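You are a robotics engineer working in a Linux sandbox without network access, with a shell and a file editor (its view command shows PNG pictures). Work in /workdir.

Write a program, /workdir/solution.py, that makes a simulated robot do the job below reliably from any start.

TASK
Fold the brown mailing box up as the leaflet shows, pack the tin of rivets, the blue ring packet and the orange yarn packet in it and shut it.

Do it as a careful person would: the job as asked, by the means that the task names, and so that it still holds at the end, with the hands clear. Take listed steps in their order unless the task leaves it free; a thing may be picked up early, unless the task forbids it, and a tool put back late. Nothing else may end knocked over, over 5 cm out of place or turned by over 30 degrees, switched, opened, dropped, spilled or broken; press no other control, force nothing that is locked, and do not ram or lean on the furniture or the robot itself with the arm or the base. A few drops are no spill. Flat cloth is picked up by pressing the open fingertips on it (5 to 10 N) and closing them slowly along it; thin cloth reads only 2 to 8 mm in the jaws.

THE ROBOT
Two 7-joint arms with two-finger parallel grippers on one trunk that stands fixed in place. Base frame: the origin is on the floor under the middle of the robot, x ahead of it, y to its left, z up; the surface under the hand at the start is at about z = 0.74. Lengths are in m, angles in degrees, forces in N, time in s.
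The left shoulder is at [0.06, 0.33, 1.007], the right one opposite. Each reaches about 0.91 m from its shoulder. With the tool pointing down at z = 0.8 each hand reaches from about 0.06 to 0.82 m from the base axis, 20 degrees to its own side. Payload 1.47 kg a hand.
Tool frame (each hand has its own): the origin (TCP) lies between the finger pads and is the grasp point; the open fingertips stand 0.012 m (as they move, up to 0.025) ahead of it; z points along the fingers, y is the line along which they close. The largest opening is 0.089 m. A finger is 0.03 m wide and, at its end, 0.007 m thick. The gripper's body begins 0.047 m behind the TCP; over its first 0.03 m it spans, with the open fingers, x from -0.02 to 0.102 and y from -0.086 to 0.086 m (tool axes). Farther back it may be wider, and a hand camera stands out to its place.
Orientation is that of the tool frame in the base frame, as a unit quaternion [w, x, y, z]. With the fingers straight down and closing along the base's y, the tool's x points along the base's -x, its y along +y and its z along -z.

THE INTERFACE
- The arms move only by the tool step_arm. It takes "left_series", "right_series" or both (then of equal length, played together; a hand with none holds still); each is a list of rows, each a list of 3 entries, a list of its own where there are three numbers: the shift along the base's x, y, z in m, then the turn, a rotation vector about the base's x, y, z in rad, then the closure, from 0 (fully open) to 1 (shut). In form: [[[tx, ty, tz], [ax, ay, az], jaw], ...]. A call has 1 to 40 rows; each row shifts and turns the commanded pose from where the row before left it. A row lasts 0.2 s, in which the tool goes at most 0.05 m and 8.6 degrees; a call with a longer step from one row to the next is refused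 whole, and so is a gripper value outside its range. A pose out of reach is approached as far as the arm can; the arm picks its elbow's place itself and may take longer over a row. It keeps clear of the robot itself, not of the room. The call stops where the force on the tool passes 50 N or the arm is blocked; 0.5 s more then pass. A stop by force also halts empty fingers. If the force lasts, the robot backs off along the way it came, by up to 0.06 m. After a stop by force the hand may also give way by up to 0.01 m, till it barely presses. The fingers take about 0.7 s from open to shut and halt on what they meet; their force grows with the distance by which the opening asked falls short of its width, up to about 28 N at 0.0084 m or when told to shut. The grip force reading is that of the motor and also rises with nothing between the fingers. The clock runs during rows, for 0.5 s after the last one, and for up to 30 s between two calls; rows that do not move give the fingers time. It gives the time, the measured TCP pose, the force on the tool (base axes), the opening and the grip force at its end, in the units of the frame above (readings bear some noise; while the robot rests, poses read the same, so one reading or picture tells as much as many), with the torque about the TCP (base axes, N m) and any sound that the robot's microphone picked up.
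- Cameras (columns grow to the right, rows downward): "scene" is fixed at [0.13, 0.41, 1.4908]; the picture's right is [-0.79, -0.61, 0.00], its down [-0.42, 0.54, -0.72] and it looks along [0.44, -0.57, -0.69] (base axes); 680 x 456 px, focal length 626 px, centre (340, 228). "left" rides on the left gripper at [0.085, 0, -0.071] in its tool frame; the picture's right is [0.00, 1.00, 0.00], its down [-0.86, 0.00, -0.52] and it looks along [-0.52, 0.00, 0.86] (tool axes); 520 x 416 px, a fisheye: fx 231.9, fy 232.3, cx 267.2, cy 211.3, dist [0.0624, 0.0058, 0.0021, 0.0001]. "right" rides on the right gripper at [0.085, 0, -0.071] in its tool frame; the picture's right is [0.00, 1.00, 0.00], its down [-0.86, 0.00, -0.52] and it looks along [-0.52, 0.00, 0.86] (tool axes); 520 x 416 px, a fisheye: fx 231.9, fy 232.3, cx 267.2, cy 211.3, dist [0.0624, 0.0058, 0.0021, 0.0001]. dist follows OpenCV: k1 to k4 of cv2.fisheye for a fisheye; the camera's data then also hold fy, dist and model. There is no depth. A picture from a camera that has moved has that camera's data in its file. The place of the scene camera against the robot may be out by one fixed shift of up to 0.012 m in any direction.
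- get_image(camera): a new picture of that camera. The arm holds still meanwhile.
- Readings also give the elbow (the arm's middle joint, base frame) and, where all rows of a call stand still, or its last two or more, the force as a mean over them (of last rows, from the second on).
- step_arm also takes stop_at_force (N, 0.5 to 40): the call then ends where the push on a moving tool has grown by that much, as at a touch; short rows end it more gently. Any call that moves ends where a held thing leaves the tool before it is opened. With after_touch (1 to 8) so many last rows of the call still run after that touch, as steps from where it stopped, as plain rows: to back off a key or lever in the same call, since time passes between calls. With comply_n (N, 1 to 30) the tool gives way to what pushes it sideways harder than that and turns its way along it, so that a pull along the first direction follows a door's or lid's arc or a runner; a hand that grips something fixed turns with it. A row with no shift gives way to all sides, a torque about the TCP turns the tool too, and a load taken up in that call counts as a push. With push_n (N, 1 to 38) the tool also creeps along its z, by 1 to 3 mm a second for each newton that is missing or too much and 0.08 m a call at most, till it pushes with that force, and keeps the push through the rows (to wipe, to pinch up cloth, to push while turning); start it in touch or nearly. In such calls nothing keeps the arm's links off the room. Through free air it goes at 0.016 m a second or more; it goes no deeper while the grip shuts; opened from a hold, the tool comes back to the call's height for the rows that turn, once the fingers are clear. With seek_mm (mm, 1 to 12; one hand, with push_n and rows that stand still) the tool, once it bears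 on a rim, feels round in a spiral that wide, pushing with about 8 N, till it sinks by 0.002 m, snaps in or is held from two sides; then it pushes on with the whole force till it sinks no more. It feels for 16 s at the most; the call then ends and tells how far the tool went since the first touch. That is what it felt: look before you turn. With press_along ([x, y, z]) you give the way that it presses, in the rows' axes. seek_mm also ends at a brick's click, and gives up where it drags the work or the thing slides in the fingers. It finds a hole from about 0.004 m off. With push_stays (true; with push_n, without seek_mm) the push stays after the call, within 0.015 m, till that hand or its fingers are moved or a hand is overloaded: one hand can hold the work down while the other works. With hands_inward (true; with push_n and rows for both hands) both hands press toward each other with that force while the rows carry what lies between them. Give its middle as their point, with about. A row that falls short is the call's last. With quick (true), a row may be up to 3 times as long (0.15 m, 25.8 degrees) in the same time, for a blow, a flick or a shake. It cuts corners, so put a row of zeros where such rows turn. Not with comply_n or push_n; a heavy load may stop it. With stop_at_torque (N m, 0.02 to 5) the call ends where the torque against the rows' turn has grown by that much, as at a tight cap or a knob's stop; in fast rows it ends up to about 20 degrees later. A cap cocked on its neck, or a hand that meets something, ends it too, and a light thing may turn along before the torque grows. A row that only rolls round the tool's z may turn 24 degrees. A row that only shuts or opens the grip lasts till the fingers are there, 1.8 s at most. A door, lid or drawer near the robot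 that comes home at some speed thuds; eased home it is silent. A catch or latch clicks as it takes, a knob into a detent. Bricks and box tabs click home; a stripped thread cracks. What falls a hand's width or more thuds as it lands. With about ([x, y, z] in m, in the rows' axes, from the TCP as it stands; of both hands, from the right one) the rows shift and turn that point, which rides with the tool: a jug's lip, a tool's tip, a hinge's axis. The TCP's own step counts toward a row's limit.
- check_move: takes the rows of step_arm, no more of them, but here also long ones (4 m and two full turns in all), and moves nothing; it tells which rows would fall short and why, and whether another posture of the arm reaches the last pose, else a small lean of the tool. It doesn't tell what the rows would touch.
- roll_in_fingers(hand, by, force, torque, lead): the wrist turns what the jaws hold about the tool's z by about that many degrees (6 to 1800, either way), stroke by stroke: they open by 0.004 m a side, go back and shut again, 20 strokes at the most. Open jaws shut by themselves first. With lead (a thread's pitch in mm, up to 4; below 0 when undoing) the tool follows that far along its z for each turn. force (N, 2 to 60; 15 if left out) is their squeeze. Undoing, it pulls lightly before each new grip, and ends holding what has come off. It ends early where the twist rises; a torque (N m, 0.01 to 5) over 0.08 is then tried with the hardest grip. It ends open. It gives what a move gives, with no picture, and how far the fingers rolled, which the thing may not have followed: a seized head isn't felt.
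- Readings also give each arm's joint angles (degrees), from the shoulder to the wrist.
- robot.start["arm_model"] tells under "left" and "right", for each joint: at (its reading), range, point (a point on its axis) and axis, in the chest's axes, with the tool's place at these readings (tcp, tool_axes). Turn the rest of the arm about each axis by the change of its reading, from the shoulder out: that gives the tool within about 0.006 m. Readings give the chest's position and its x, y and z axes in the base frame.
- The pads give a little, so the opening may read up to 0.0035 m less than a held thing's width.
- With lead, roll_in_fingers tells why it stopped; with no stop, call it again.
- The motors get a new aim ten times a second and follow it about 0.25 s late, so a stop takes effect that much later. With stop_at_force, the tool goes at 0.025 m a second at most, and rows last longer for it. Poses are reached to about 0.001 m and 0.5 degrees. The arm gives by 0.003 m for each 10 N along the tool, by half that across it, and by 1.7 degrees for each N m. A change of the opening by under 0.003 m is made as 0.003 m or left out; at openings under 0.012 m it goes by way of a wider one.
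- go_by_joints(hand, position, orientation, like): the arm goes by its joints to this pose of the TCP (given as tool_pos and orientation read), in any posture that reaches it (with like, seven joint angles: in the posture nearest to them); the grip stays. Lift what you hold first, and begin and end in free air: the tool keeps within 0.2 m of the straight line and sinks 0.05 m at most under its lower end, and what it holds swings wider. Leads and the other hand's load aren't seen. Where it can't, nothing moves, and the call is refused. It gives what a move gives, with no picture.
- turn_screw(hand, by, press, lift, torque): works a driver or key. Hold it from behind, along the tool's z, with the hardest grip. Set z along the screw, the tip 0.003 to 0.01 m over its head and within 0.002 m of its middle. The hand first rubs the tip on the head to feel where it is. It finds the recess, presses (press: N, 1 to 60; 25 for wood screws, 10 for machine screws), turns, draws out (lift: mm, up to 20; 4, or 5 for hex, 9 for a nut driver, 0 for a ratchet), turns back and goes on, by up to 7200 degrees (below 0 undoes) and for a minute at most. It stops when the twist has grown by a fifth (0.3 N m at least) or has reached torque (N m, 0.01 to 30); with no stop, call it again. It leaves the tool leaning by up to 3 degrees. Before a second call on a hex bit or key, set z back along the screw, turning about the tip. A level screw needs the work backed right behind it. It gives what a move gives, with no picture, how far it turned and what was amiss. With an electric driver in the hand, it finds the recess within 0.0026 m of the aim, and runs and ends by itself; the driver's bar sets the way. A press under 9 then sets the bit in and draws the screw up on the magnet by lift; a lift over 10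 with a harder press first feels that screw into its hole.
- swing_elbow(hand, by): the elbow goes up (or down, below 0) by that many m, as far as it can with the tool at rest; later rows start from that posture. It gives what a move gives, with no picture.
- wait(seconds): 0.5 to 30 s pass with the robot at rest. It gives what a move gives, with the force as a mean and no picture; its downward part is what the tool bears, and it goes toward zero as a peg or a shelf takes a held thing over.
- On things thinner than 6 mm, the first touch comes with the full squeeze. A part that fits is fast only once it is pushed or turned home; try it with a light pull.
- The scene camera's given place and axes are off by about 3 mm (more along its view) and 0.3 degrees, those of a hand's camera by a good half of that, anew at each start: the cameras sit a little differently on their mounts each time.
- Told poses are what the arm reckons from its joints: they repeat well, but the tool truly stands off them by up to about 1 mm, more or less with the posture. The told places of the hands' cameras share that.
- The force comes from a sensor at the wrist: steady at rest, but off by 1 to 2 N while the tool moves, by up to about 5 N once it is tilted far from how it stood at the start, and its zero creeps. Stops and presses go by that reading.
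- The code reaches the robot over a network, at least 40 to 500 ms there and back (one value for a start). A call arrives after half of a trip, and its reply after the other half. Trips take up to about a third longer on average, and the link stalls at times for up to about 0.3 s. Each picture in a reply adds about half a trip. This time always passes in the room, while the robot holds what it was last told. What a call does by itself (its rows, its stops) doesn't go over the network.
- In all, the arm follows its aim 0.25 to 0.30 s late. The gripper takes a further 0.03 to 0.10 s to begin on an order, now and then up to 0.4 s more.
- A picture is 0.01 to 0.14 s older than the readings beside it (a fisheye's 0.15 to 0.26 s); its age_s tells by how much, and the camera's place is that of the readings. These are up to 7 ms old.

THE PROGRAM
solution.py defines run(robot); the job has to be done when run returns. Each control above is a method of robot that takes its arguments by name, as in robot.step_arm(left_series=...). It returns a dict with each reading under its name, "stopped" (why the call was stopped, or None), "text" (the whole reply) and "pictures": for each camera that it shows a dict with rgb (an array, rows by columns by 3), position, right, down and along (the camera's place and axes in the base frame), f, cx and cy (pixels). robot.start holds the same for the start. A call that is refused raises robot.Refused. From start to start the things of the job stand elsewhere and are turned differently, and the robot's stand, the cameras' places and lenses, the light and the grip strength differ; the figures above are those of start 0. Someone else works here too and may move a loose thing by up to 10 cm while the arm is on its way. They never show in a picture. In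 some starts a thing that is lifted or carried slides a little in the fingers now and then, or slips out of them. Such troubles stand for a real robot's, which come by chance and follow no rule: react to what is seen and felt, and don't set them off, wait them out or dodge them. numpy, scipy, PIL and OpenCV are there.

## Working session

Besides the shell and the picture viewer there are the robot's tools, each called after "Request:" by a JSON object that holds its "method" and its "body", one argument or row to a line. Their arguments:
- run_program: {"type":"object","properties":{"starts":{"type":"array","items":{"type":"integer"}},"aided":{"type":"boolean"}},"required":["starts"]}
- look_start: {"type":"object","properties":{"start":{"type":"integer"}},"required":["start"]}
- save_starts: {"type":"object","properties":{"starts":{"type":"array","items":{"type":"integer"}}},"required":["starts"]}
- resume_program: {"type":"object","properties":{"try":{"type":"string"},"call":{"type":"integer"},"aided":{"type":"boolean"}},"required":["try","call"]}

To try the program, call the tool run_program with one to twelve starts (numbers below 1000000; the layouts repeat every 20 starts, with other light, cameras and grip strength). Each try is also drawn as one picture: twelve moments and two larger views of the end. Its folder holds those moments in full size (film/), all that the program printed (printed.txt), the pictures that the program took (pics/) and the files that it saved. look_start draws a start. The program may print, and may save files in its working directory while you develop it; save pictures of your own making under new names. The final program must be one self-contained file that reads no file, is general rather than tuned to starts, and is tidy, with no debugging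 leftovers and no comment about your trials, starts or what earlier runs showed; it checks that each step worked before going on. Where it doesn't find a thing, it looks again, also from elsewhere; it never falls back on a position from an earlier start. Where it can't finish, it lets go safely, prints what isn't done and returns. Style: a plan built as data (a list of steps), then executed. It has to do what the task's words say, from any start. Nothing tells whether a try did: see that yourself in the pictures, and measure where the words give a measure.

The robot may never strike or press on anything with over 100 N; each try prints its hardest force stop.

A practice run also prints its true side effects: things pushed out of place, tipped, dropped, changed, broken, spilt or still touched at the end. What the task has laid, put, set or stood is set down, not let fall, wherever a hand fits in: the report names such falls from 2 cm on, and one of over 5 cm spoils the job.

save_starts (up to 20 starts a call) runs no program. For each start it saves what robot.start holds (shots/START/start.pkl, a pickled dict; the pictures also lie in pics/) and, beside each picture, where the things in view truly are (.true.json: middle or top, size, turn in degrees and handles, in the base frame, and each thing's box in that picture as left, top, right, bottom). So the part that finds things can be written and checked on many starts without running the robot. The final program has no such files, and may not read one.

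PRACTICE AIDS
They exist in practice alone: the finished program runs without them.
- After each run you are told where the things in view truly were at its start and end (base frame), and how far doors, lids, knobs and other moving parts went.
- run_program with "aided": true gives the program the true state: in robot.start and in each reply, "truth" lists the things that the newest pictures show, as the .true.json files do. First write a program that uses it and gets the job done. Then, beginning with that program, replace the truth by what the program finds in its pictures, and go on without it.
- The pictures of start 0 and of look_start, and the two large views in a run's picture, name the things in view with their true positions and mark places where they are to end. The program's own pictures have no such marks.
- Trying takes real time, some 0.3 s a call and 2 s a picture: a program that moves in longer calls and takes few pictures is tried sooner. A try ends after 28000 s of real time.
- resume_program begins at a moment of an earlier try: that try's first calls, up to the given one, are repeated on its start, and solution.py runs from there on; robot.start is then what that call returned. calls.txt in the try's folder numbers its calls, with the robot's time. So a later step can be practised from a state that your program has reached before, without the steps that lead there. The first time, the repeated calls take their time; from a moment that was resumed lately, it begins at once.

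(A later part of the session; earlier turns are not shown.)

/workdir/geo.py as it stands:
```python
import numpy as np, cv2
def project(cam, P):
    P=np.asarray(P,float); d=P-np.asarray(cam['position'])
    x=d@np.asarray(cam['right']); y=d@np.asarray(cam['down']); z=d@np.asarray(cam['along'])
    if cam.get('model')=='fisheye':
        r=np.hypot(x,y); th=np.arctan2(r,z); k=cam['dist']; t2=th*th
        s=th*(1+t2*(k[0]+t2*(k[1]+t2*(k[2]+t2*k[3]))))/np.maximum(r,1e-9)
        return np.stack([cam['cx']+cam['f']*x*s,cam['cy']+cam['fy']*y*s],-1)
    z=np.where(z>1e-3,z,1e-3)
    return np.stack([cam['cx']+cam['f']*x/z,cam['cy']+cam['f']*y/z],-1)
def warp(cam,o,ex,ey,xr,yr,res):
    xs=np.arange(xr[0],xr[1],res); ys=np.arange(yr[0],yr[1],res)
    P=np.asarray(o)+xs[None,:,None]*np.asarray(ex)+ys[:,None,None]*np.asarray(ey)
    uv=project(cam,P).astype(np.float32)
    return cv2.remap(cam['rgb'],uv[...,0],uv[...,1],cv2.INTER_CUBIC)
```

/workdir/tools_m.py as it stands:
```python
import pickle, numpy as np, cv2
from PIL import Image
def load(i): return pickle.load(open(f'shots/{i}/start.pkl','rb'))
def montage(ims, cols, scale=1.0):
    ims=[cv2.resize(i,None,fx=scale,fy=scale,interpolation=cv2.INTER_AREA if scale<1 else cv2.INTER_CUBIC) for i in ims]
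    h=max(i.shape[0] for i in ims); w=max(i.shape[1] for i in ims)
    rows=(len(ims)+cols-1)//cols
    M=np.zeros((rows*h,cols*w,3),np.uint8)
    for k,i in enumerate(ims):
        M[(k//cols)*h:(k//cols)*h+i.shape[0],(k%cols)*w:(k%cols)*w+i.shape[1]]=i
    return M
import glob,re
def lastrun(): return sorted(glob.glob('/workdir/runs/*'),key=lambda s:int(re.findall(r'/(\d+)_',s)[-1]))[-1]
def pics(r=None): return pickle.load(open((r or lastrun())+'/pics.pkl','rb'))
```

```bash
cd /workdir; cat src/b_vision.py; cat vt.py; cat t1.py
```

```text
# ---------------------------------------------------------------- seeing

def project(picture, points):
    """Pixels of world points in a hand camera's fisheye picture."""
    rays = points - from_robot(picture["position"])
    x, y, z = (rays @ np.asarray(picture[axis]) for axis in ("right", "down", "along"))
    radius = np.maximum(np.hypot(x, y), 1e-9)
    theta = np.arctan2(radius, z)
    scale = theta * np.polyval([*picture["dist"][::-1], 1], theta ** 2) / radius
    return np.stack([picture["cx"] + picture["f"] * x * scale,
                     picture["cy"] + picture["fy"] * y * scale], -1).astype(np.float32)


class Shot:
    """A hand camera's picture, balanced to a grey table, and where the robot doesn't hide it."""

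    def __init__(self, picture, balls):
        self.picture = picture
        self.eye = from_robot(picture["position"])
        rgb = cv2.GaussianBlur(picture["rgb"].astype(np.float32), (0, 0), 0.6) + 4
        rows, columns = np.indices(rgb.shape[:2])
        clear = (np.hypot(columns - picture["cx"], rows - picture["cy"]) < 255) & (rows < 335)
        clear = clear.astype(np.uint8)
        spans = np.linalg.norm(balls[:, :3] - self.eye, axis=1)
        for ball, span, pixel in zip(balls, spans, project(picture, balls[:, :3])):
            if ball[3] < 0.3 * span or span > 130:
                radius = picture["f"] * np.arcsin(min(1.0, (1.1 * ball[3] + 2) / span))
                cv2.circle(clear, (int(pixel[0]), int(pixel[1])), int(radius), 0, -1)
        self.clear = clear
        seen = rgb[clear > 0]
        seen = seen[seen.min(1) > 0.6 * np.median(seen.min(1))]
        warmth = np.log(seen[:, 0] / seen[:, 2])
        grey = np.median(seen[np.abs(warmth - np.percentile(warmth, 20)) < 0.08], 0)
        self.rgb = (rgb / grey).astype(np.float32)


class Plan:
    """A shot laid out on a level plane, as a map seen from above."""

    def __init__(self, shot, low, high, step, height=0.0):
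        self.shot, self.low, self.step, self.height = shot, np.asarray(low, float)[:2], step, height
        x, y = np.meshgrid(np.arange(low[0], high[0], step), np.arange(low[1], high[1], step))
        self.points = np.dstack([x, y, np.full_like(x, height)])
        pixels = project(shot.picture, self.points)
        self.rgb = cv2.remap(shot.rgb, pixels, None, cv2.INTER_LINEAR, borderValue=(1, 1, 1))
        self.seen = cv2.remap(shot.clear, pixels, None, cv2.INTER_NEAREST) > 0
        self.warmth = np.log(self.rgb[..., 0] / self.rgb[..., 2])
        lit = np.clip((self.rgb[..., 0] - 0.1) / 0.1, 0, 1)
        self.brown = (np.clip((self.warmth - 0.36) / 0.2, -1, 1) * lit * self.seen).astype(np.float32)

    def cast(self, points):
        """The map's pixels behind world points, as the camera sees them."""
        eye = self.shot.eye
        stretch = (eye[2] - self.height) / np.maximum(eye[2] - points[:, 2:], 20)
        return (eye[:2] + (points[:, :2] - eye[:2]) * stretch - self.low) / self.step

    def cover(self, solids):
        """The outline of convex solids as a mask from 0 to 255."""
        mask = np.zeros(self.seen.shape, np.uint8)
        for solid in solids:
            hull = cv2.convexHull((self.cast(solid) * 16).astype(np.int32))
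            cv2.fillConvexPoly(mask, hull, 255, cv2.LINE_AA, 4)
        return mask

    def score(self, solids):
        """Brown less grey area within the outline."""
        return float(np.vdot(self.cover(solids).astype(np.float32), self.brown)) * self.step ** 2 / 255


def plans_round(box, shots, margin, step):
    plans = []
    for shot in shots:
        corners = np.vstack(box.slabs())
        stretch = shot.eye[2] / np.maximum(shot.eye[2] - corners[:, 2:], 0.4 * shot.eye[2])
        shadow = shot.eye[:2] + (corners[:, :2] - shot.eye[:2]) * stretch
        plans.append(Plan(shot, shadow.min(0) - margin, shadow.max(0) + margin, step))
    return plans


def fit(box, plans, names, stride):
    """The box with these values changed so that its outline best holds the brown card."""
    start = np.array([box[name] for name in names])
    units = stride * np.array([{"x": 1, "y": 1, "yaw": 0.4}.get(name, 2) for name in names])

    def guess(change):
        return box.but(dict(zip(names, start + change * units)))

    def cost(change):
        slabs = guess(change).slabs()
        return 0.05 * change @ change - sum(plan.score(slabs) for plan in plans)

    simplex = np.vstack([np.zeros(len(names)), np.eye(len(names))])
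    best = minimize(cost, simplex[0], method="Nelder-Mead",
                    options={"initial_simplex": simplex, "xatol": 0.04, "fatol": 1e9, "maxfev": 600})
    return guess(best.x)


def scan(box, plans, name, angles):
    """The box with the angle, of these, that suits the pictures best."""
    guesses = [box.but({name: float(angle)}) for angle in angles]
    return max(guesses, key=lambda guess: sum(plan.score(guess.slabs()) for plan in plans))


def agreement(box, plans):
    """The share of the outline's rim that is brown within and not brown without."""
    good = total = 0.0
    for plan in plans:
        inside = (plan.cover(box.slabs()) > 127).astype(np.uint8)
        for side, sign in ((inside, 1), (1 - inside, -1)):
            depth = cv2.distanceTransform(side, cv2.DIST_L2, 3) * plan.step
            rim = plan.brown[(depth > 3) & (depth < 9)] * sign
            good, total = good + (rim > 0.2).sum(), total + (np.abs(rim) > 0.2).sum()
    return good / total if total * plans[0].step ** 2 > 3000 else 0.0


def search(box, shots, yaws):
    """The place on the whole table that suits a box of this shape best."""
    step, half = 4.0, 340
    plans = [Plan(shot, (-150, -1050), (1200, 750), step) for shot in shots]
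    brown = sum(plan.brown for plan in plans) / np.maximum(sum(plan.seen for plan in plans), 1)
    stencil = Plan(shots[0], box.origin - half, box.origin + half, step)
    best = (-np.inf, box)
    for yaw in yaws:
        inside = stencil.cover(box.but({"yaw": yaw}).slabs()).astype(np.float32) / 255
        rim = cv2.dilate(inside, np.ones((11, 11))) - inside
        match = cv2.matchTemplate(brown.astype(np.float32), inside - 2 * rim, cv2.TM_CCORR)
        _, value, _, corner = cv2.minMaxLoc(match)
        x, y = plans[0].low + np.array(corner) * step + half
        if value > best[0]:
            best = (value, box.but({"x": x, "y": y, "yaw": yaw}))
    return best[1]

import json,glob,pickle,time,sys
from PIL import Image
for f in ('a_geometry','b_vision'): exec(open('/workdir/src/%s.py'%f).read())
np.set_printoptions(suppress=True,linewidth=200,precision=2)
def load(i): return pickle.load(open(f'/workdir/shots/{i}/start.pkl','rb'))
def truth(i):
    T={}
    for f in glob.glob('/workdir/shots/%d/pics/*.true.json'%i):
        for t in json.load(open(f))['things']: T[t['name']]=t
    return T
PIV={'right side':(76.5,0),'left side':(-76.5,0),'front wall':(0,-76.5),'back wall':(0,76.5),'wall top':(0,-121.5),'inner wall':(0,-128),'lid':(0,122),'lid flap':(0,264)}
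def true_pose(T):
    A=[(0,0)];B=[np.array(T['brown mailing box']['centre'][:2])*1000]
    for n,p in PIV.items():
        t=T.get('brown mailing box '+n)
        if t: A.append(p);B.append(np.array(t['pivot'][:2])*1000)
    A=np.array(A,float);B=np.array(B); a=A-A.mean(0); b=B-B.mean(0)
    yaw=np.degrees(np.arctan2((a[:,0]*b[:,1]-a[:,1]*b[:,0]).sum(),(a*b).sum()))
    o=B.mean(0)-turn(UP,yaw)[:2,:2]@A.mean(0); return o[0],o[1],yaw%360
def balls_of(r):
    out=[]
    for h in HANDS:
        q=r[h+'_orientation']; R=Rotation.from_quat([*q[1:],q[0]]).as_matrix(); B=hand_balls(r[h+'_finger_gap']*1000)
        B[:,:3]=B[:,:3]@R.T+from_robot(r[h+'_tool_pos']); out.append(B)
    return np.vstack(out)
def draw(plan,box=None):
    im=np.clip(plan.rgb*140,0,255).astype(np.uint8); im[~plan.seen]//=3
    if box is not None:
        cs,_=cv2.findContours((plan.cover(box.slabs())>127).astype(np.uint8),cv2.RETR_LIST,cv2.CHAIN_APPROX_NONE); cv2.drawContours(im,cs,-1,(0,255,0),1)
    return np.ascontiguousarray(im.transpose(1,0,2)[::-1,::-1])
def montage(ims,cols):
    h=max(i.shape[0] for i in ims); w=max(i.shape[1] for i in ims); M=np.zeros(((len(ims)+cols-1)//cols*h,cols*w,3),np.uint8)
    for k,i in enumerate(ims): M[k//cols*h:k//cols*h+i.shape[0],k%cols*w:k%cols*w+i.shape[1]]=i
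    return M
def save(ims,cols,name='a'): Image.fromarray(montage(ims,cols)).save('/workdir/v/%s.png'%name)
exec(open('vt.py').read())
ims=[]
for i in range(20):
    S=load(i); tp=true_pose(truth(i)); t0=time.time()
    shots=[Shot(S['pictures'][h],balls_of(S)) for h in ('right','left')]
    b=search(Box(x=500,y=-200),shots,range(0,360,5)); t1=time.time()
    b=fit(b,plans_round(b,shots[:1],40,2),('x','y','yaw'),5)
    P=plans_round(b,shots[:1],15,0.8); b=fit(b,P,('x','y','yaw'),1)
    print(i,np.array([b['x']-tp[0],b['y']-tp[1],wrap(b['yaw']-tp[2])]),'%.2f'%agreement(b,P),'%.1f %.1f'%(t1-t0,time.time()-t1))
    if i in (0,8,9,14): ims.append(draw(P[0],b))
save(ims,2)
```

```bash
cd /workdir; cat lib.py dev.py
```

```text
import numpy as np, time, pickle
from scipy.spatial.transform import Rotation as Rot
HANDS=('left','right')
def q2R(q): return Rot.from_quat([q[1],q[2],q[3],q[0]]).as_matrix()
def R2q(R):
    q=Rot.from_matrix(R).as_quat(); return [float(q[3]),float(q[0]),float(q[1]),float(q[2])]
def rot(ax,deg):
    ax={'x':(1,0,0),'y':(0,1,0),'z':(0,0,1)}.get(ax,ax) if isinstance(ax,str) else ax
    ax=np.array(ax,float); return Rot.from_rotvec(ax/np.linalg.norm(ax)*np.radians(deg)).as_matrix()
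def V(*a): return np.array(a,float)
DOWN=np.diag([-1.,1,-1])
def ori(cam,lean=0,toward=0):
    """fingers down, camera side at azimuth cam; the body leans by lean toward azimuth toward"""
    R=rot('z',cam-180)@DOWN
    t=np.radians(toward)
    return rot((-np.sin(t),np.cos(t),0),lean)@R
def extra(r):
    return [l[:300] for l in r['text'].split('\n') if not l.startswith(('time','left_','right_','chest','stops so far','left joints allow','right joints allow')) and 'changed by as much' not in l]
class Kin:
    def __init__(s,m,chest=(0,0,1.007)):
        s.q0=np.array(m['at']); s.lim=np.array(m['range']); s.pt=np.array(m['point'])+chest
        s.ax=np.array(m['axis']); s.ax/=np.linalg.norm(s.ax,axis=1)[:,None]
        s.tcp=np.array(m['tcp'])+chest; s.Rt=Rot.from_matrix(np.array(m['tool_axes']).T).as_matrix()
    def fk(s,q):
        Rs=Rot.from_rotvec(s.ax*np.radians(q-s.q0)[:,None]).as_matrix()
        R=np.eye(3); t=np.zeros(3); P=np.zeros((7,3)); A=np.zeros((7,3))
        for i in range(7):
            P[i]=R@s.pt[i]+t; A[i]=R@s.ax[i]
            R=R@Rs[i]; t=P[i]-R@s.pt[i]
        return R@s.tcp+t,R@s.Rt,P,A
    def ik(s,p,R,q,it=60):
        q=np.array(q,float)
        for _ in range(it):
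            p1,R1,P,A=s.fk(q)
            e=np.r_[p-p1,0.3*Rot.from_matrix(R@R1.T).as_rotvec()]
            if np.linalg.norm(e)<2e-4: break
            J=np.vstack([np.cross(A,p1-P).T,0.3*A.T])
            d=np.degrees(J.T@np.linalg.solve(J@J.T+1e-4*np.eye(6),e))
            q=np.clip(q+d*min(1,15/np.abs(d).max()),s.lim[:,0],s.lim[:,1])
        return q,np.linalg.norm(e)
    def natural(s,p,R,h):
        sg=1 if h=='right' else -1
        w=p-R[:,2]*0.25; az=np.degrees(np.arctan2(w[1]-s.pt[0][1],w[0]-s.pt[0][0]))*sg
        best=None
        for j7 in (-120,0,120):
            q,e=s.ik(p,R,[az,10,0,90,0,80,j7])
            c=e*1e5*(e>5e-4)+abs(q[2])+abs(q[4])*0.5+3*max(0,abs(q[6])-150)
            if best is None or c<best[0]: best=(c,q,e)
        return best[1],best[2]
class Bot:
    def __init__(s,robot):
        s.robot=robot; s.r=robot.start; s.P={}; s.R={}; s.J={}; s.pics=[]
        s.truth=robot.start.get('truth')
        for h in HANDS:
            s.sync(h); g=s.r[h+'_finger_gap']; s.J[h]=0. if g>0.085 else (1. if g<0.004 else 1-g/0.0888)
        try: am=robot.start['arm_model']
        except KeyError: am=pickle.load(open('/workdir/shots/0/start.pkl','rb'))['arm_model']
        s.K={h:Kin(am[h]) for h in HANDS}
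        s.O=V(0,0,0); s.B=np.eye(3)
    def sync(s,h):
        s.P[h]=V(*s.r[h+'_tool_pos']); s.R[h]=q2R(s.r[h+'_orientation'])
    def thing(s,n):
        for t in s.truth:
            if t['name']==n or t['name']=='brown mailing box '+n: return t
    def frame(s):
        b=s.thing('brown mailing box'); s.O=V(b['centre'][0],b['centre'][1],0.74); s.B=rot('z',b['yaw'])
    def W(s,p): return s.O+s.B@V(*p)/1000
    def L(s,p): return s.B.T@(V(*p)-s.O)*1000
    def rows(s,ways,step=0.045,ang=8):
        """ways: hand -> list of (pos,R,jaw), equal length"""
        out={h:[] for h in ways}; n=len(next(iter(ways.values())))
        cur={h:(s.P[h],s.R[h],s.J[h]) for h in ways}
        for i in range(n):
            k=1; D={}
            for h in ways:
                p,R,j=ways[h][i]; d=p-cur[h][0]; rv=Rot.from_matrix(R@cur[h][1].T).as_rotvec(); D[h]=(d,rv)
                k=max(k,int(np.ceil(np.linalg.norm(d)/step)),int(np.ceil(np.degrees(np.linalg.norm(rv))/ang)))
            for h in ways:
                j=ways[h][i][2]; j=cur[h][2] if j is None else j
                out[h]+=[[[float(x) for x in D[h][0]/k],[float(x) for x in D[h][1]/k],float(j)]]*k
                cur[h]=(ways[h][i][0],ways[h][i][1],j)
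        return out,cur
    def play(s,ways,step=0.045,ang=8,still=0,**kw):
        out,cur=s.rows(ways,step,ang)
        for h in out: out[h]+=[[[0,0,0],[0,0,0],float(cur[h][2])]]*still
        n=len(next(iter(out.values())))
        for a in range(0,n,40):
            s.r=s.robot.step_arm(**{h+'_series':out[h][a:a+40] for h in out},**kw)
            if s.r['stopped']: break
        s.truth=s.r.get('truth') or s.truth
        for h in ways:
            s.P[h],s.R[h],s.J[h]=cur[h]
            if s.r['stopped'] or 'push_n' in kw or 'comply_n' in kw or h+' hand out of reach' in s.r['text']: s.sync(h)
        if s.r['stopped'] and 'stop_at_force' not in kw: print('STOPPED',s.r['stopped'])
        x=extra(s.r)
        if x: print('   NOTE',x)
        return s.r
    def tipw(s,p,R,jaw,off):
        Rw=s.B@R
        return (s.W(p)-Rw@V(*off)/1000,Rw,jaw)
    def go(s,h,pts,R=None,jaw=None,off=(0,0,24.3),**kw):
        """pts in box mm: places of the tool point off"""
        if np.isscalar(pts[0]): pts=[pts]
        R=s.B.T@s.R[h] if R is None else R
        return s.play({h:[s.tipw(p,R,jaw,off) for p in pts]},**kw)
    def jump(s,h,p,R,off=(0,0,24.3)):
        pw,Rw,_=s.tipw(p,R,0,off); q,e=s.K[h].natural(pw,Rw,h)
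        s.r=s.robot.go_by_joints(hand=h,position=[float(x) for x in pw],orientation=R2q(Rw),like=[float(x) for x in q])
        s.P[h],s.R[h]=pw,Rw; s.truth=s.r.get('truth') or s.truth
        print('jump',h,np.round(q),'%.4f'%e,s.r[h+'_joint angles'],extra(s.r))
    def tip(s,h,off=(0,0,24.3)):
        return s.L(V(*s.r[h+'_tool_pos'])+q2R(s.r[h+'_orientation'])@V(*off)/1000)
    def F(s,h): return s.B.T@V(*s.r[h+'_wrist_force'])
    def pic(s,c):
        r=s.robot.get_image(camera=c); s.pics.append(r['pictures'][c]); s.truth=r.get('truth') or s.truth
        pickle.dump(s.pics,open('pics.pkl','wb'))
        return r['pictures'][c]
    def state(s,tag='',hands=HANDS):
        o=[]
        for t in s.truth or []:
            if t['name']=='brown mailing box': o.insert(0,'box %s %s t%s'%(np.round(s.L(t['centre']),0),t['yaw'],t['tilt']))
            elif 'now' in t and 'mailing' in t['name'] and abs(t['now'])>=1: o.append('%s=%.0f'%(''.join(w[0] for w in t['name'][18:].split()) if t['name'][18:]!='lid' else 'lid',t['now']))
        print('%-10s'%tag,'t%.0f'%s.r['time'],' '.join('%s%s F%s'%(h[0],np.round(s.tip(h),1),np.round(s.F(h),1)) for h in hands),' '.join(o[:1]+sorted(o[1:])))
np.set_printoptions(suppress=True,linewidth=200)
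import builtins
def print(*a):
    with open('log.txt','a') as f: builtins.print(*a,file=f)
def tipz(gap): return float(np.interp(gap,[0,22,44,58,75,88.8],[24.3,24.8,23.3,21,17.2,12.3]))
def balls(gap):
    """the hand as spheres in its tool frame, mm"""
    t=tipz(gap); S=[]
    for s in (-1,1):
        for x in (-10,0,10): S+=[(x,s*(gap/2+3),t-5,6),(x*.8,s*(gap/2+6),t-16,8),(x*.8,s*(gap/2+6),t-28,8)]
        a=V(0,s*(gap/2+9),t-42); k=V(0,s*(44+gap*.36),-47-gap*.24)
        for u in (0,.33,.66,1): S.append((*(a+u*(k-a)),13))
        S+=[(0,s*28,-72,27),(0,s*22,-100,33),(0,s*16,-130,37)]
    S+=[(0,0,-72,27),(0,0,-165,42),(0,0,-200,44),(0,0,-240,48),(0,0,-280,55),(90,0,-80,22),(65,0,-103,9),(48,0,-115,9)]
    return np.array(S,float)
def clearance(a,b):
    """a,b: (pos m,R,gap mm)"""
    A=balls(a[2]); B=balls(b[2]); pa=a[0]*1000+A[:,:3]@a[1].T; pb=b[0]*1000+B[:,:3]@b[1].T
    return (np.linalg.norm(pa[:,None]-pb[None],axis=2)-A[:,3][:,None]-B[:,3][None]).min()
class Count:
    def __init__(s,robot,n): s._r=robot; s.n=n; s.start=robot.start; s.Refused=robot.Refused
    def __getattr__(s,k):
        f=getattr(s._r,k)
        def g(**kw): s.n+=1; return f(**kw)
        return g
def begin(robot,src=None,name=None):
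    import glob
    if src:
        m=pickle.load(open(glob.glob('/workdir/runs/%s_*'%src)[0]+'/marks.pkl','rb'))[name]
        b=Bot(Count(robot,m['n']))
        for k in ('P','R','J','O','B','F0'): setattr(b,k,m[k])
        b.r={**m['r'],**{k:v for k,v in robot.start.items() if k!='truth'}}; b.truth=m['truth']
    else:
        b=Bot(Count(robot,0)); b.frame(); b.F0={}
    b.marks={}; b.worst=999
    return b
def mark(b,name):
    import copy
    b.marks[name]=copy.deepcopy(dict(n=b.robot.n,P=b.P,R=b.R,J=b.J,O=b.O,B=b.B,F0=b.F0,truth=b.truth,r={k:v for k,v in b.r.items() if k not in('pictures','arm_model')}))
    pickle.dump(b.marks,open('marks.pkl','wb')); b.state('== %s @%d'%(name,b.robot.n))
def wait(b,t): b.r=b.robot.wait(seconds=t); b.truth=b.r.get('truth') or b.truth
def gapof(j): return 88.8*(1-j)
def clear_now(b): return clearance(*[(b.P[h],b.R[h],gapof(b.J[h])) for h in HANDS])
def ang(b,n):
    t=b.thing(n); return t['now'] if t else float('nan')
_play=Bot.play
def play(s,ways,*a,**kw):
    cur={h:(s.P[h],s.R[h],s.J[h]) for h in HANDS}; w=999
    for i in range(len(next(iter(ways.values())))):
        nxt=dict(cur)
        for h in ways: p,R,j=ways[h][i]; nxt[h]=(p,R,cur[h][2] if j is None else j)
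        for u in (.33,.66,1):
            w=min(w,clearance(*[(cur[h][0]*(1-u)+nxt[h][0]*u,Rot.from_rotvec(Rot.from_matrix(nxt[h][1]@cur[h][1].T).as_rotvec()*u).as_matrix()@cur[h][1],gapof(nxt[h][2])) for h in HANDS]))
        cur=nxt
    if w<12: print('   CLEARANCE %.0f'%w)
    return _play(s,ways,*a,**kw)
Bot.play=play
```

```bash
cd /workdir; cat st1.py st2.py st3.py
```

```text
def pad(R,e,gap):
    """tool point: the tip of the pad that stands on the side e"""
    return (0,np.sign(R[:,1]@V(e[0],e[1],0))*gap/2,tipz(gap))
def azi(e): return np.degrees(np.arctan2(e[1],e[0]))
HOLD={'left':ori(270,22,-90),'right':ori(90,22,90)}
OTHER={'left':'right','right':'left'}
SOFT=V(.7,.7,.5); FIRM=V(.42,.42,.45)
def cmd(b,h,off=(0,0,24.3)): return b.L(b.P[h]+b.R[h]@V(*off)/1000)
def shift(b,moves,**kw):
    return b.play({h:[(b.P[h]+b.B@d/1000,b.R[h],None)] for h,d in moves.items()},**kw)
def hold(b,h,xy,W=25,R=None):
    R=HOLD[h] if R is None else R
    b.go(h,[(*xy,70),(*xy,14)],R,1,still=2); b.F0[h]=b.F(h)
    b.go(h,(*xy,6-W*.6),R,1,step=0.008,still=1)
    F=b.F(h)-b.F0[h]; shift(b,{h:(F-V(0,0,W))*FIRM},still=1); print('  hold',np.round(F,1),np.round(b.F(h)-b.F0[h],1))
def lift_edge(b,h,cam,hinge,e,r,angles,N1,W=26):
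    e=V(e[0],e[1],0); z=V(0,0,1); hinge=V(*hinge,0); gap=62; jaw=1-gap/88.8; o=OTHER[h]
    R=ori(cam,5,azi(e)); off=pad(R,e,gap)
    b.go(h,[hinge+e*(r+7)+z*70,hinge+e*(r+7)+z*8],R,jaw,off=off,still=2); F0=b.F(h)
    b.go(h,[hinge+e*(r+7)-z*1.0,hinge+e*(r-6)-z*1.0],R,off=off,step=0.007)
    for a2 in list(angles)+[None]:
        p=b.tip(h,off); F=b.F(h)-F0; H=b.F(o)-b.F0[o]
        a=np.arcsin(np.clip((p[2]-0.8)/r,0,1)); u=e*np.cos(a)+z*np.sin(a); t=z*np.cos(a)-e*np.sin(a)
        print('  lift a%.1f'%np.degrees(a),np.round(p,1),np.round(F,1),'N%.1f T%.1f'%(F@u,-F@t),np.round(b.L(b.thing('brown mailing box')['centre'])[:2]),b.thing('brown mailing box')['yaw'],ang(b,'right side'),ang(b,'left side'),ang(b,'front wall'),np.round(H,1),'cl%.0f'%clear_now(b))
        if b.r['stopped']: raise SystemExit
        if a2 is None: break
        a2=np.radians(a2); u2=e*np.cos(a2)+z*np.sin(a2); t2=z*np.cos(a2)-e*np.sin(a2)
        Fd=u2*N1-t2*min(220/r,850/r*a2)
        Hd=z*W-e*(Fd@e)*.75
        shift(b,{h:r*(u2-u)+(F-Fd)*SOFT,o:(H-Hd)*FIRM},step=0.004)
    return R,off,jaw
def side(b,s):
    e=V(s,0,0); Y=12
    R,off,jaw=lift_edge(b,'right',90,(76.5*s,Y),e,45,(1,6,13,22,32,42),15)
    H=b.F('left')-b.F0['left']; p=b.tip('right',off); c=cmd(b,'right',off)
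    shift(b,{'right':V(s*128,Y,8)-c,'left':(H-V(0,0,20))*FIRM},step=0.005); b.state('lifted'); b.frame()
    R=ori(90,15,azi(e)); off=pad(R,e,62); Y=35
    b.go('right',[(132*s,Y,6)],R,off=off)
    b.go('right',[(s*x,Y,z) for x,z in ((120,7),(114,17),(106,26),(94,33),(80,36),(66,35),(56,32),(50,30))],off=off,step=0.007,still=2); b.state('over')
    wait(b,8); b.state('held')
    b.go('right',[(s*x,Y,z) for x,z in ((62,36),(80,39),(105,39))],off=off,step=0.008)
    b.go('right',(s*105,Y,80),off=off); b.state('free'); b.frame()
def ear(b,h,s,k,a,over,R,pause=4):
    """s: side (+1 near), k: +1 back ear, -1 front ear"""
    a=np.radians(a); u=V(s*np.cos(a),0,np.sin(a)); n=V(-s*np.sin(a),0,np.cos(a)); H=V(76.5*s,73.5*k,1.5); y=V(0,k,0)
    sec=np.array([(x,w,z) for z,xs,ws in ((0,16,6),(-7,9,12),(-22,9,12),(-22,16,6)) for x in (-xs,xs) for w in (-ws,ws)])@R.T
    def at(f,t=36):
        f=np.radians(f); d=y*np.cos(f)+n*np.sin(f); m=n*np.cos(f)-y*np.sin(f)
        p=H+u*20+d*t-m*((sec@m).max()+1.5)
        return V(p[0],p[1],max(p[2],18))
    p=at(-14)
    b.go(h,[(p[0],p[1],80),p],R,1)
    b.go(h,[at(f) for f in np.linspace(0,over,11)],step=0.012,still=1)
    wait(b,pause); b.state('held',(h,))
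    p=at(62)
    b.go(h,[at(f) for f in np.linspace(over,62,5)[1:]]+[(p[0],p[1],80)],step=0.02); b.state('free',(h,))
def press_ears(b,W=22):
    R=ori(90); Y=79
    b.go('right',[(0,Y,85),(0,Y,58)],R,0,off=(0,0,12.3),still=3); b.F0['right']=b.F('right'); M0=V(*b.r['right_wrist_torque'])
    for gap,z in ((88.8,44),(82,38),(75,31),(75,27)):
        b.go('right',(0,Y,z),R,1-gap/88.8,off=(0,0,tipz(gap)),step=0.004,still=2); b.state('press %.0f'%(b.r['right_finger_gap']*1000),('right',)); print('     M',np.round(b.B.T@(V(*b.r['right_wrist_torque'])-M0),2))
def front_first(b):
    e=V(0,-1,0)
    R,off,jaw=lift_edge(b,'left',180,(0,-76.5),e,94.5,(1,8,18,28,38),7,W=20)
    H=b.F('right')-b.F0['right']; c=cmd(b,'left',off)
    shift(b,{'left':V(0,-180,9)-c,'right':(H-V(0,0,20))*FIRM},step=0.008); b.state('lifted'); b.frame()
    R=ori(180,10,-90); off=pad(R,e,62)
    b.go('left',[(0,-180,9)],R,off=off)
    for f in (20,40,60,80,92,102):
        f=np.radians(f); b.go('left',(0,-76.5-92*np.cos(f)+(3 if f>1.3 else 0),92*np.sin(f)-12),off=off,step=0.012); b.state('front')
    wait(b,4)
    b.go('left',[(0,-90,82),(0,-120,78),(0,-165,70),(0,-165,120)],off=off,step=0.015); b.state('free')
def press_ears(b,zs):
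    R=ori(90); Y=79; off=(0,0,12.3)
    b.go('right',[(0,Y,85),(0,Y,58)],R,0,off=off,still=3); b.F0['right']=b.F('right')
    b.go('right',[(0,Y,z) for z in zs],R,0,off=off,step=0.003,still=2); b.state('press',('right',))
def crease_hook(b):
    R=ori(270,12,-90)
    b.go('left',[(0,-165,110),(0,-165,50)],R,1)
    path=[(0,y,z) for y,z in ((-138,58),(-110,68),(-80,66),(-58,57),(-42,49),(-25,44),(-21,36),(-25,28),(-32,20),(-39,15))]
    b.go('left',path,step=0.006,still=1); b.state('hook'); wait(b,4)
    b.go('left',[(0,-28,26),(0,-22,40),(0,-30,58),(0,-55,76),(0,-75,90),(0,-110,110)],step=0.01); b.state('free')
def claw(b,pts,**kw):
    w=[]
    for y,z,lean,g in pts:
        R=ori(180,lean,-90); w.append(b.tipw((0,y,z),R,1-max(g,0)/88.8,pad(R,(0,-1),g)))
    return b.play({'left':w},**kw)
def lock(b):
    claw(b,[(-122,95,25,86),(-122,34,25,86)])
    for p in ((-100,37,25,78),(-80,38,25,62),(-79.5,34,20,50),(-79.5,24,15,46),(-79.5,16,10,37),(-79.5,11,5,26),(-79,9,0,18),(-78.5,9,0,10)):
        claw(b,[p],step=0.006,ang=3,still=2); b.state('g%.0f/%.0f f%.0f'%(p[3],b.r['left_finger_gap']*1000,b.r['left_finger_force']))
    b.go('left',cmd(b,'left'),None,1,still=4); b.state('pinch %.1f'%(b.r['left_finger_gap']*1000))
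```

```bash
cd /workdir; cat st4.py; cat e1.py; cat mk.sh last.sh show.py
```

```text
def tow(b,d):
    R=ori(180)
    b.go('left',[(0,-50,90),(0,-50,18),(0,-62-d,18)],R,1,step=0.02); b.go('left',[(0,-50-d,18),(0,-50-d,90)],R,1); b.pic('left'); b.state('towed'); b.frame()
def arc(b,h,cam,hinge,e,rho,fs,gap=62,lean=(22,12),**kw):
    e=V(*e,0); w=[]
    for f in fs:
        R=ori(cam,np.interp(f,(50,110),lean),azi(e)); a=np.radians(f)
        w.append(b.tipw(V(*hinge,1.5)+e*(rho*np.cos(a)+1.5*np.sin(a))+V(0,0,rho*np.sin(a)-1.5*np.cos(a)),R,1-gap/88.8,pad(R,e,gap)))
    b.play({h:w},**kw)
def fold(b,cam,H,H2,e,r,over,pause,gap=62):
    E=V(*e,0); z=V(0,0,1)
    R,off,jaw=lift_edge(b,'right',cam,H,e,r,(1,6,13,22,32,42),15)
    Fh=b.F('left')-b.F0['left']; c=cmd(b,'right',off)
    shift(b,{'right':V(*H,8)+E*(r+7)-c,'left':(Fh-V(0,0,20))*FIRM},step=0.005); b.state('lifted'); b.frame()
    R=ori(cam,22,azi(E)); off=pad(R,E,gap); rho=r-10
    b.go('right',[V(*H2,5)+E*(r+8),V(*H2,5)+E*rho],R,1-gap/88.8,off=off,step=0.01)
    arc(b,'right',cam,H2,e,rho,np.linspace(15,over,9),gap,step=0.007); wait(b,pause); b.state('held')
    arc(b,'right',cam,H2,e,rho,np.linspace(over,45,5)[1:],gap,step=0.012)
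    b.go('right',V(*H2,110)+E*(r+8),R,off=off); b.state('free'); b.frame()
def refold(b,cam,H2,e,r,over,pause,gap=62,f0=30):
    E=V(*e,0); R=ori(cam,22,azi(E)); off=pad(R,E,gap); rho=r-10
    b.go('right',[V(*H2,90)+E*(r+8),V(*H2,8)+E*(r+8)],R,1-gap/88.8,off=off)
    arc(b,'right',cam,H2,e,rho,np.linspace(f0,over,9),gap,step=0.007); wait(b,pause); b.state('held')
    arc(b,'right',cam,H2,e,rho,np.linspace(over,45,5)[1:],gap,step=0.012)
    b.go('right',V(*H2,110)+E*(r+8),R,off=off); b.state('free'); b.frame()
def yz(c,r,a,x=0): a=np.radians(a); return V(x,c[0]+r*np.cos(a),c[1]+r*np.sin(a))
def raise_by_flap(b):
    R=ori(180,25,90)
    def at(a,lean,j):
        R=ori(180,lean,90); return b.tipw(yz((76.5,1.5),187.5,a)-R[:,2]*9,R,j,(0,0,24.3))
    p=at(0,25,.55); b.play({'right':[(p[0]-p[1][:,2]*0.06,p[1],.55),p]},still=1); b.play({'right':[at(0,25,1)]},still=4); b.state('pinch %.1f'%(b.r['right_finger_gap']*1000))
    b.play({'right':[at(a,25-a*.8,1) for a in range(10,71,10)]},step=0.02,still=1); b.state('raised')
    b.play({'right':[at(a,25-a*.8,1) for a in (55,40,30)]},step=0.03,still=1); b.state('back')
    p=at(30,1,.4); b.play({'right':[p]},still=3); b.play({'right':[(p[0]-p[1][:,2]*0.07,p[1],.4)]}); b.state('free')
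def lidpt(psi,s):
    """point on the lid's outer face"""
    a=np.radians(psi); n=V(0,np.sin(a),-np.cos(a))*1.5
    return (yz((76.5,1.5),45.5+s,psi) if psi<90 else yz((76.5,47),s,psi))+n
def push_lid(b,pts,**kw):
    w=[]
    for psi,s,lean in pts:
        R=ori(90,lean,90); w.append(b.tipw(lidpt(psi,s),R,1,(-15,0,24)))
    b.play({'right':w},**kw)
def tilted(p,t):
    c=V(0,76.5,1.5); return c+rot('x',-t)@(V(*p)-c)
def tilt_tray(b):
    R=ori(270,20,-90); off=(-15,0,24)
    b.go('left',[(0,-90,90),(0,-90,22)],R,1,off=off,still=1)
    for t in (0,10,25,40,55,70,82,92):
        k=np.interp(t,(0,90),(10,8))
        b.go('left',tilted((0,-78+k,22),t),ori(270,np.interp(t,(40,92),(20,5)),-90),off=off,step=0.012,still=1); b.state('tilt%d'%t)
    wait(b,8); b.state('held')
    b.go('left',[tilted((0,-78+8,22),t) for t in (80,65,50,40)],R,off=off,step=0.02); b.state('back')
    b.go('left',tilted((0,-110,22),40),R,off=off); b.state('free')
def push_lid(b,pts,**kw):
    w=[]
    for psi,s,lean in pts:
        R=ori(90,lean,90); p=lidpt(psi,s)
        if psi<90-lean: p=lidpt(psi,142)+R[:,2]*(142-s)
        w.append(b.tipw(p,R,1,(-15,0,24)))
    return w
def flappt(phi,th,d):
    h=yz((76.5,47),142,180-phi); a=180-phi+th
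    return yz(h[1:],d,a)+V(0,np.sin(np.radians(a)),-np.cos(np.radians(a)))*1.5
def shut(b):
    RL=ori(270,25,-90); off=(-15,0,24)
    b.go('left',[(0,-88,90),(0,-88,25),(0,-78,25)],RL,1,off=off)
    R=ori(90,20,90); p=lidpt(41,142)+R[:,2]*18
    b.go('right',[p+V(0,30,60),p+V(0,30,0)],R,1,off=off)
    for pts in ([(41,124,20),(55,124,20),(70,124,20)],[(80,124,20),(90,124,20)],[(105,105,20),(120,85,20)],[(130,70,20)],[(140,58,20)],[(150,48,15)],[(158,45,10)]):
        b.play({'right':push_lid(b,pts)},step=0.015,still=1); b.state('psi%d'%pts[-1][0])
    b.pic('left'); mark(b,'ajar')
    b.go('left',[(0,-100,30),(0,-105,72),flappt(22,55,26),flappt(22,80,25),flappt(22,104,24)],RL,off=off,step=0.012,still=1); b.state('flap')
    for phi in (17,12):
        b.play({'right':push_lid(b,[(180-phi,45,5)]),'left':[b.tipw(flappt(phi,104,22),RL,1,off)]},step=0.005,still=1); b.state('phi%d'%phi)
    b.go('left',[(0,-90,65),(0,-90,100)],RL,off=off,still=1); b.state('tucked')
    b.play({'right':push_lid(b,[(175,45,5),(180,45,0),(186,45,0)])},step=0.003,still=1); b.state('closed')
    b.go('right',(0,20,55)); b.go('right',(0,-30,55));b.go('right',(0,-30,42),step=0.004); b.state('pressed')
    b.go('right',(0,-30,130),still=2); b.state('free'); wait(b,10); b.state('later'); b.pic('right'); b.pic('left'); wait(b,30); b.state('later')
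def run(robot):
    b=begin(robot,'037','down'); b.frame()
    shut(b)
#!/bin/sh
cat /workdir/lib.py "$@" > /workdir/solution.py
#!/bin/sh
cat $(ls -d /workdir/runs/*|sort -V|tail -1)/log.txt | sed -E 's/ iw=(88|89)//;s/ wt=9[01]//;s/ [lr]fe=(89|90)//g;s/ [lr]s=89//g;s/ [lr]be=7[89]//g;s/ fw=(89|90)//' | cut -c1-260
import sys
from tools_m import *
P=pics(); sel=[int(a) for a in sys.argv[1:]] or range(len(P))
Image.fromarray(montage([P[i]['rgb'] for i in sel],min(3,len(sel)))).save('v/a.png')
```

```bash
cd /workdir; ls runs | tail -8; ls runs/038_start14 runs/038_start14/film; cat runs/038_start14/log.txt | cut -c1-250; ls v; cat survey.py | head -40
```

```text
031_start14
032_start14
033_start14
034_start14
035_start14
036_start14
037_start14
038_start14
runs/038_start14:
calls.txt
film
film.png
log.txt
marks.pkl
pics
pics.pkl
printed.txt
solution.py

runs/038_start14/film:
00_511s.png
01_511s.png
02_543s.png
03_543s.png
04_543s.png
05_554s.png
06_554s.png
07_593s.png
08_593s.png
09_593s.png
10_624s.png
11_624s.png
psi70      t560 l[ -1.1 -90.3  19.4] F[-0.5  1.   0.4] r[ -0.  149.3 155.7] F[-0.5 -0.1  0. ] box [-0.  2.  3.] 176.0 t1 bw=68 fw=89 iw=96 lf=65 lfe=90 lid=3 llw=95 ls=89 rfe=90 rlw=99 rs=89 wt=84
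psi90      t562 l[ -1.1 -90.4  19.4] F[-0.3  0.8  0.5] r[ -0.2  91.3 166.4] F[-0.3 -0.1  0.1] box [-0.  2.  3.] 176.0 t1 bw=86 fw=89 iw=96 lf=65 lfe=90 lid=6 llw=95 ls=89 rfe=90 rlw=99 rs=89 wt=84
psi120     t564 l[ -1.2 -90.5  19.5] F[-0.4 -0.   0.5] r[  0.7  48.6 116. ] F[-0.1  0.7  0.6] box [-0.  1.  2.] 176.0 t0 bw=91 fw=89 iw=95 lbe=90 lf=65 lfe=90 lid=30 llw=95 rbe=90 rfe=90 rlw=99 wt=84
psi130     t565 l[ -1.  -90.2  19.4] F[-0.3  0.9  0.6] r[ 0.3 45.5 97.6] F[-0.3  0.4  1.5] box [-1.  2.  1.] 176.0 t0 bw=91 fw=89 iw=95 lbe=90 lf=65 lfe=90 lid=40 llw=95 rbe=90 rfe=90 rlw=99 wt=84
psi140     t566 l[ -1.2 -90.4  19.4] F[-0.5  0.9  0.4] r[-0.4 46.5 81.3] F[-0.9 -0.3  1.7] box [-1.  2.  1.] 176.0 t0 bw=90 fw=89 iw=96 lbe=90 lf=65 lfe=90 lid=50 llw=95 rbe=90 rfe=90 rlw=99 wt=84
psi150     t567 l[ -1.1 -90.2  19.4] F[-0.3  0.9  0.2] r[ 0.1 49.9 68.9] F[-0.1  0.6  1.6] box [-1.  2.  1.] 176.0 t0 bw=91 fw=89 iw=96 lbe=90 lf=65 lfe=90 lid=60 llw=95 rbe=90 rfe=90 rlw=99 wt=84
psi158     t568 l[ -1.1 -90.4  19.4] F[-0.5  0.9  0.3] r[-0.7 49.8 64.1] F[ 0.7 -0.1  2.4] box [-1.  2.  1.] 176.0 t0 bw=90 fw=89 iw=96 lbe=90 lf=65 lfe=90 lid=66 llw=95 rbe=90 rfe=90 rlw=99 wt=84
== ajar @250 t568 l[ -1.1 -90.4  19.4] F[-0.5  0.9  0.3] r[-0.7 49.8 64.1] F[ 0.7 -0.1  2.4] box [-1.  2.  1.] 176.0 t0 bw=90 fw=89 iw=96 lbe=90 lf=65 lfe=90 lid=66 llw=95 rbe=90 rfe=90 rlw=99 wt=84
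flap       t572 l[ -1.6 -72.7  71.3] F[-0.8 -1.8 -0.1] r[-0.5 50.8 63.4] F[-0.1  1.9  2. ] box [-1.  2.  1.] 176.0 t0 bw=90 fw=89 iw=96 lbe=90 lf=101 lfe=90 lid=68 llw=95 rbe=90 rfe=90 rlw=99 wt=84
phi17      t573 l[ -0.9 -74.6  61. ] F[-0.3 -1.1  0. ] r[ 0.1 48.6 62. ] F[0.8 1.  3.6] box [-0.  3.  1.] 176.0 t0 bw=90 fw=89 iw=96 lbe=90 lf=101 lfe=90 lid=72 llw=95 rbe=90 rfe=90 rlw=99 wt=84
phi12      t574 l[ -1.1 -76.1  48.8] F[-0.4 -0.8  0.1] r[-0.  47.3 57.6] F[-1.2  0.4  3. ] box [-1.  3.  1.] 176.0 t0 bw=90 fw=89 iw=96 lbe=90 lf=100 lfe=90 lid=77 llw=95 rbe=90 rfe=90 rlw=99 wt=84
tucked     t576 l[  -1.2 -102.9   95. ] F[-0.5  0.7 -0.1] r[ 0.  47.1 57.4] F[-0.2  0.4  3.4] box [-1.  2.  1.] 176.0 t0 bw=90 fw=89 iw=96 lbe=90 lf=96 lid=77 llw=95 ls=89 rbe=90 rlw=99 rs=89 wt=84
closed     t578 l[  -1.  -102.6   94.7] F[-0.2  0.7  0. ] r[-0.1 44.9 47.4] F[2.4 0.3 9. ] box [-1.  1.  1.] 176.0 t0 bw=89 fw=89 iw=96 lbe=90 lf=88 lid=92 llw=95 ls=89 rbe=90 rlw=99 rs=89 wt=84
pressed    t581 l[  -1.2 -102.4   94.6] F[ 0.   0.9 -0.2] r[  0.1 -30.8  43.9] F[ 1.  -0.2  4. ] box [-1. -7.  1.] 176.0 t0 bw=89 fw=89 iw=96 lf=86 lfe=90 lid=94 llw=95 ls=90 rfe=90 rlw=99 rs=90 wt=84
free       t583 l[  -1.2 -102.4   94.5] F[-0.2  0.9 -0.2] r[  0.1 -31.  130.3] F[-0.4 -0.4 -0.1] box [-1. -7.  1.] 176.0 t0 bw=89 fw=89 iw=96 lf=86 lfe=90 lid=94 llw=95 ls=90 rfe=90 rlw=99 rs=90 wt=84
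later      t593 l[  -1.2 -102.4   94.5] F[-0.1  1.  -0.2] r[ -0.  -31.  130.2] F[-0.4 -0.5 -0.1] box [-1. -7.  1.] 176.0 t0 bw=89 fw=89 iw=96 lf=86 lfe=90 lid=94 llw=95 ls=90 rfe=90 rlw=99 rs=90 wt=84
later      t624 l[  -1.2 -102.4   94.5] F[-0.1  1.  -0.2] r[ -0.  -31.  130.2] F[-0.4 -0.6 -0.2] box [-1. -7.  1.] 176.0 t0 bw=89 fw=89 iw=96 lbe=90 lf=86 lid=94 llw=95 ls=90 rbe=90 rlw=99 rs=90 wt=84
a.png
b.png
leaf.png
s0.png
scenes.png
import json,glob,numpy as np,cv2,pickle
from PIL import Image
from geo import *
from tools_m import *
def truth(i):
    T={}
    for f in glob.glob('shots/%d/pics/*.true.json'%i):
        d=json.load(open(f))
        for t in d['things']: T[t['name']]=t
    return T
if __name__=='__main__':
    ims=[]
    for i in range(20):
        T=truth(i); S=load(i)
        o=[]
        for n,t in T.items():
            if 'mailing box ' in n or 'goal' in n: continue
            o.append('%s %s %s'%(n.split()[-1][:5] if 'packet' not in n else n.split()[0],np.round(t.get('centre',t.get('top'))[:2],2),int(t.get('yaw',0))))
        print(i,' | '.join(sorted(o)))
        acc=None
        for c in ('scene','right','left'):
            cam=S['pictures'][c]
            xs=np.arange(1.0,0.1,-0.0035); ys=np.arange(0.5,-0.85,-0.0035)
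            P=np.stack([np.repeat(xs[:,None],len(ys),1),np.repeat(ys[None],len(xs),0),np.full((len(xs),len(ys)),.74)],-1)
            if c=='scene': continue
            uv=project(cam,P).astype(np.float32); im=cv2.remap(cam['rgb'],uv[...,0],uv[...,1],cv2.INTER_LINEAR)
            d=np.linalg.norm(P[...,:2]-np.array(cam['position'][:2]),axis=2)+10*((uv[...,1]>345)|(uv[...,1]<0)|(np.hypot(uv[...,0]-cam['cx'],uv[...,1]-cam['cy'])>265))
            if acc is None: acc=im; D=d
            else: acc=np.where((d<D)[...,None],im,acc)
        acc=np.ascontiguousarray(acc); cv2.putText(acc,str(i),(5,20),0,.7,(255,0,0),2)
        for x in (.2,.3,.4,.5): cv2.line(acc,(0,int((1-x)/.0035)),(12,int((1-x)/.0035)),(255,255,0))
        ims.append(acc)
    Image.fromarray(montage(ims,4)).save('v/a.png')
    print(json.load(open('shots/0/pics/000_left.true.json')).keys())
    print({n:t['size'] for i in range(20) for n,t in truth(i).items() if 'size' in t})
    print(set((n,tuple(t['size'])) for i in range(20) for n,t in truth(i).items() if 'size' in t and ('packet' in n or 'tin' in n or 'board' in n)))
```

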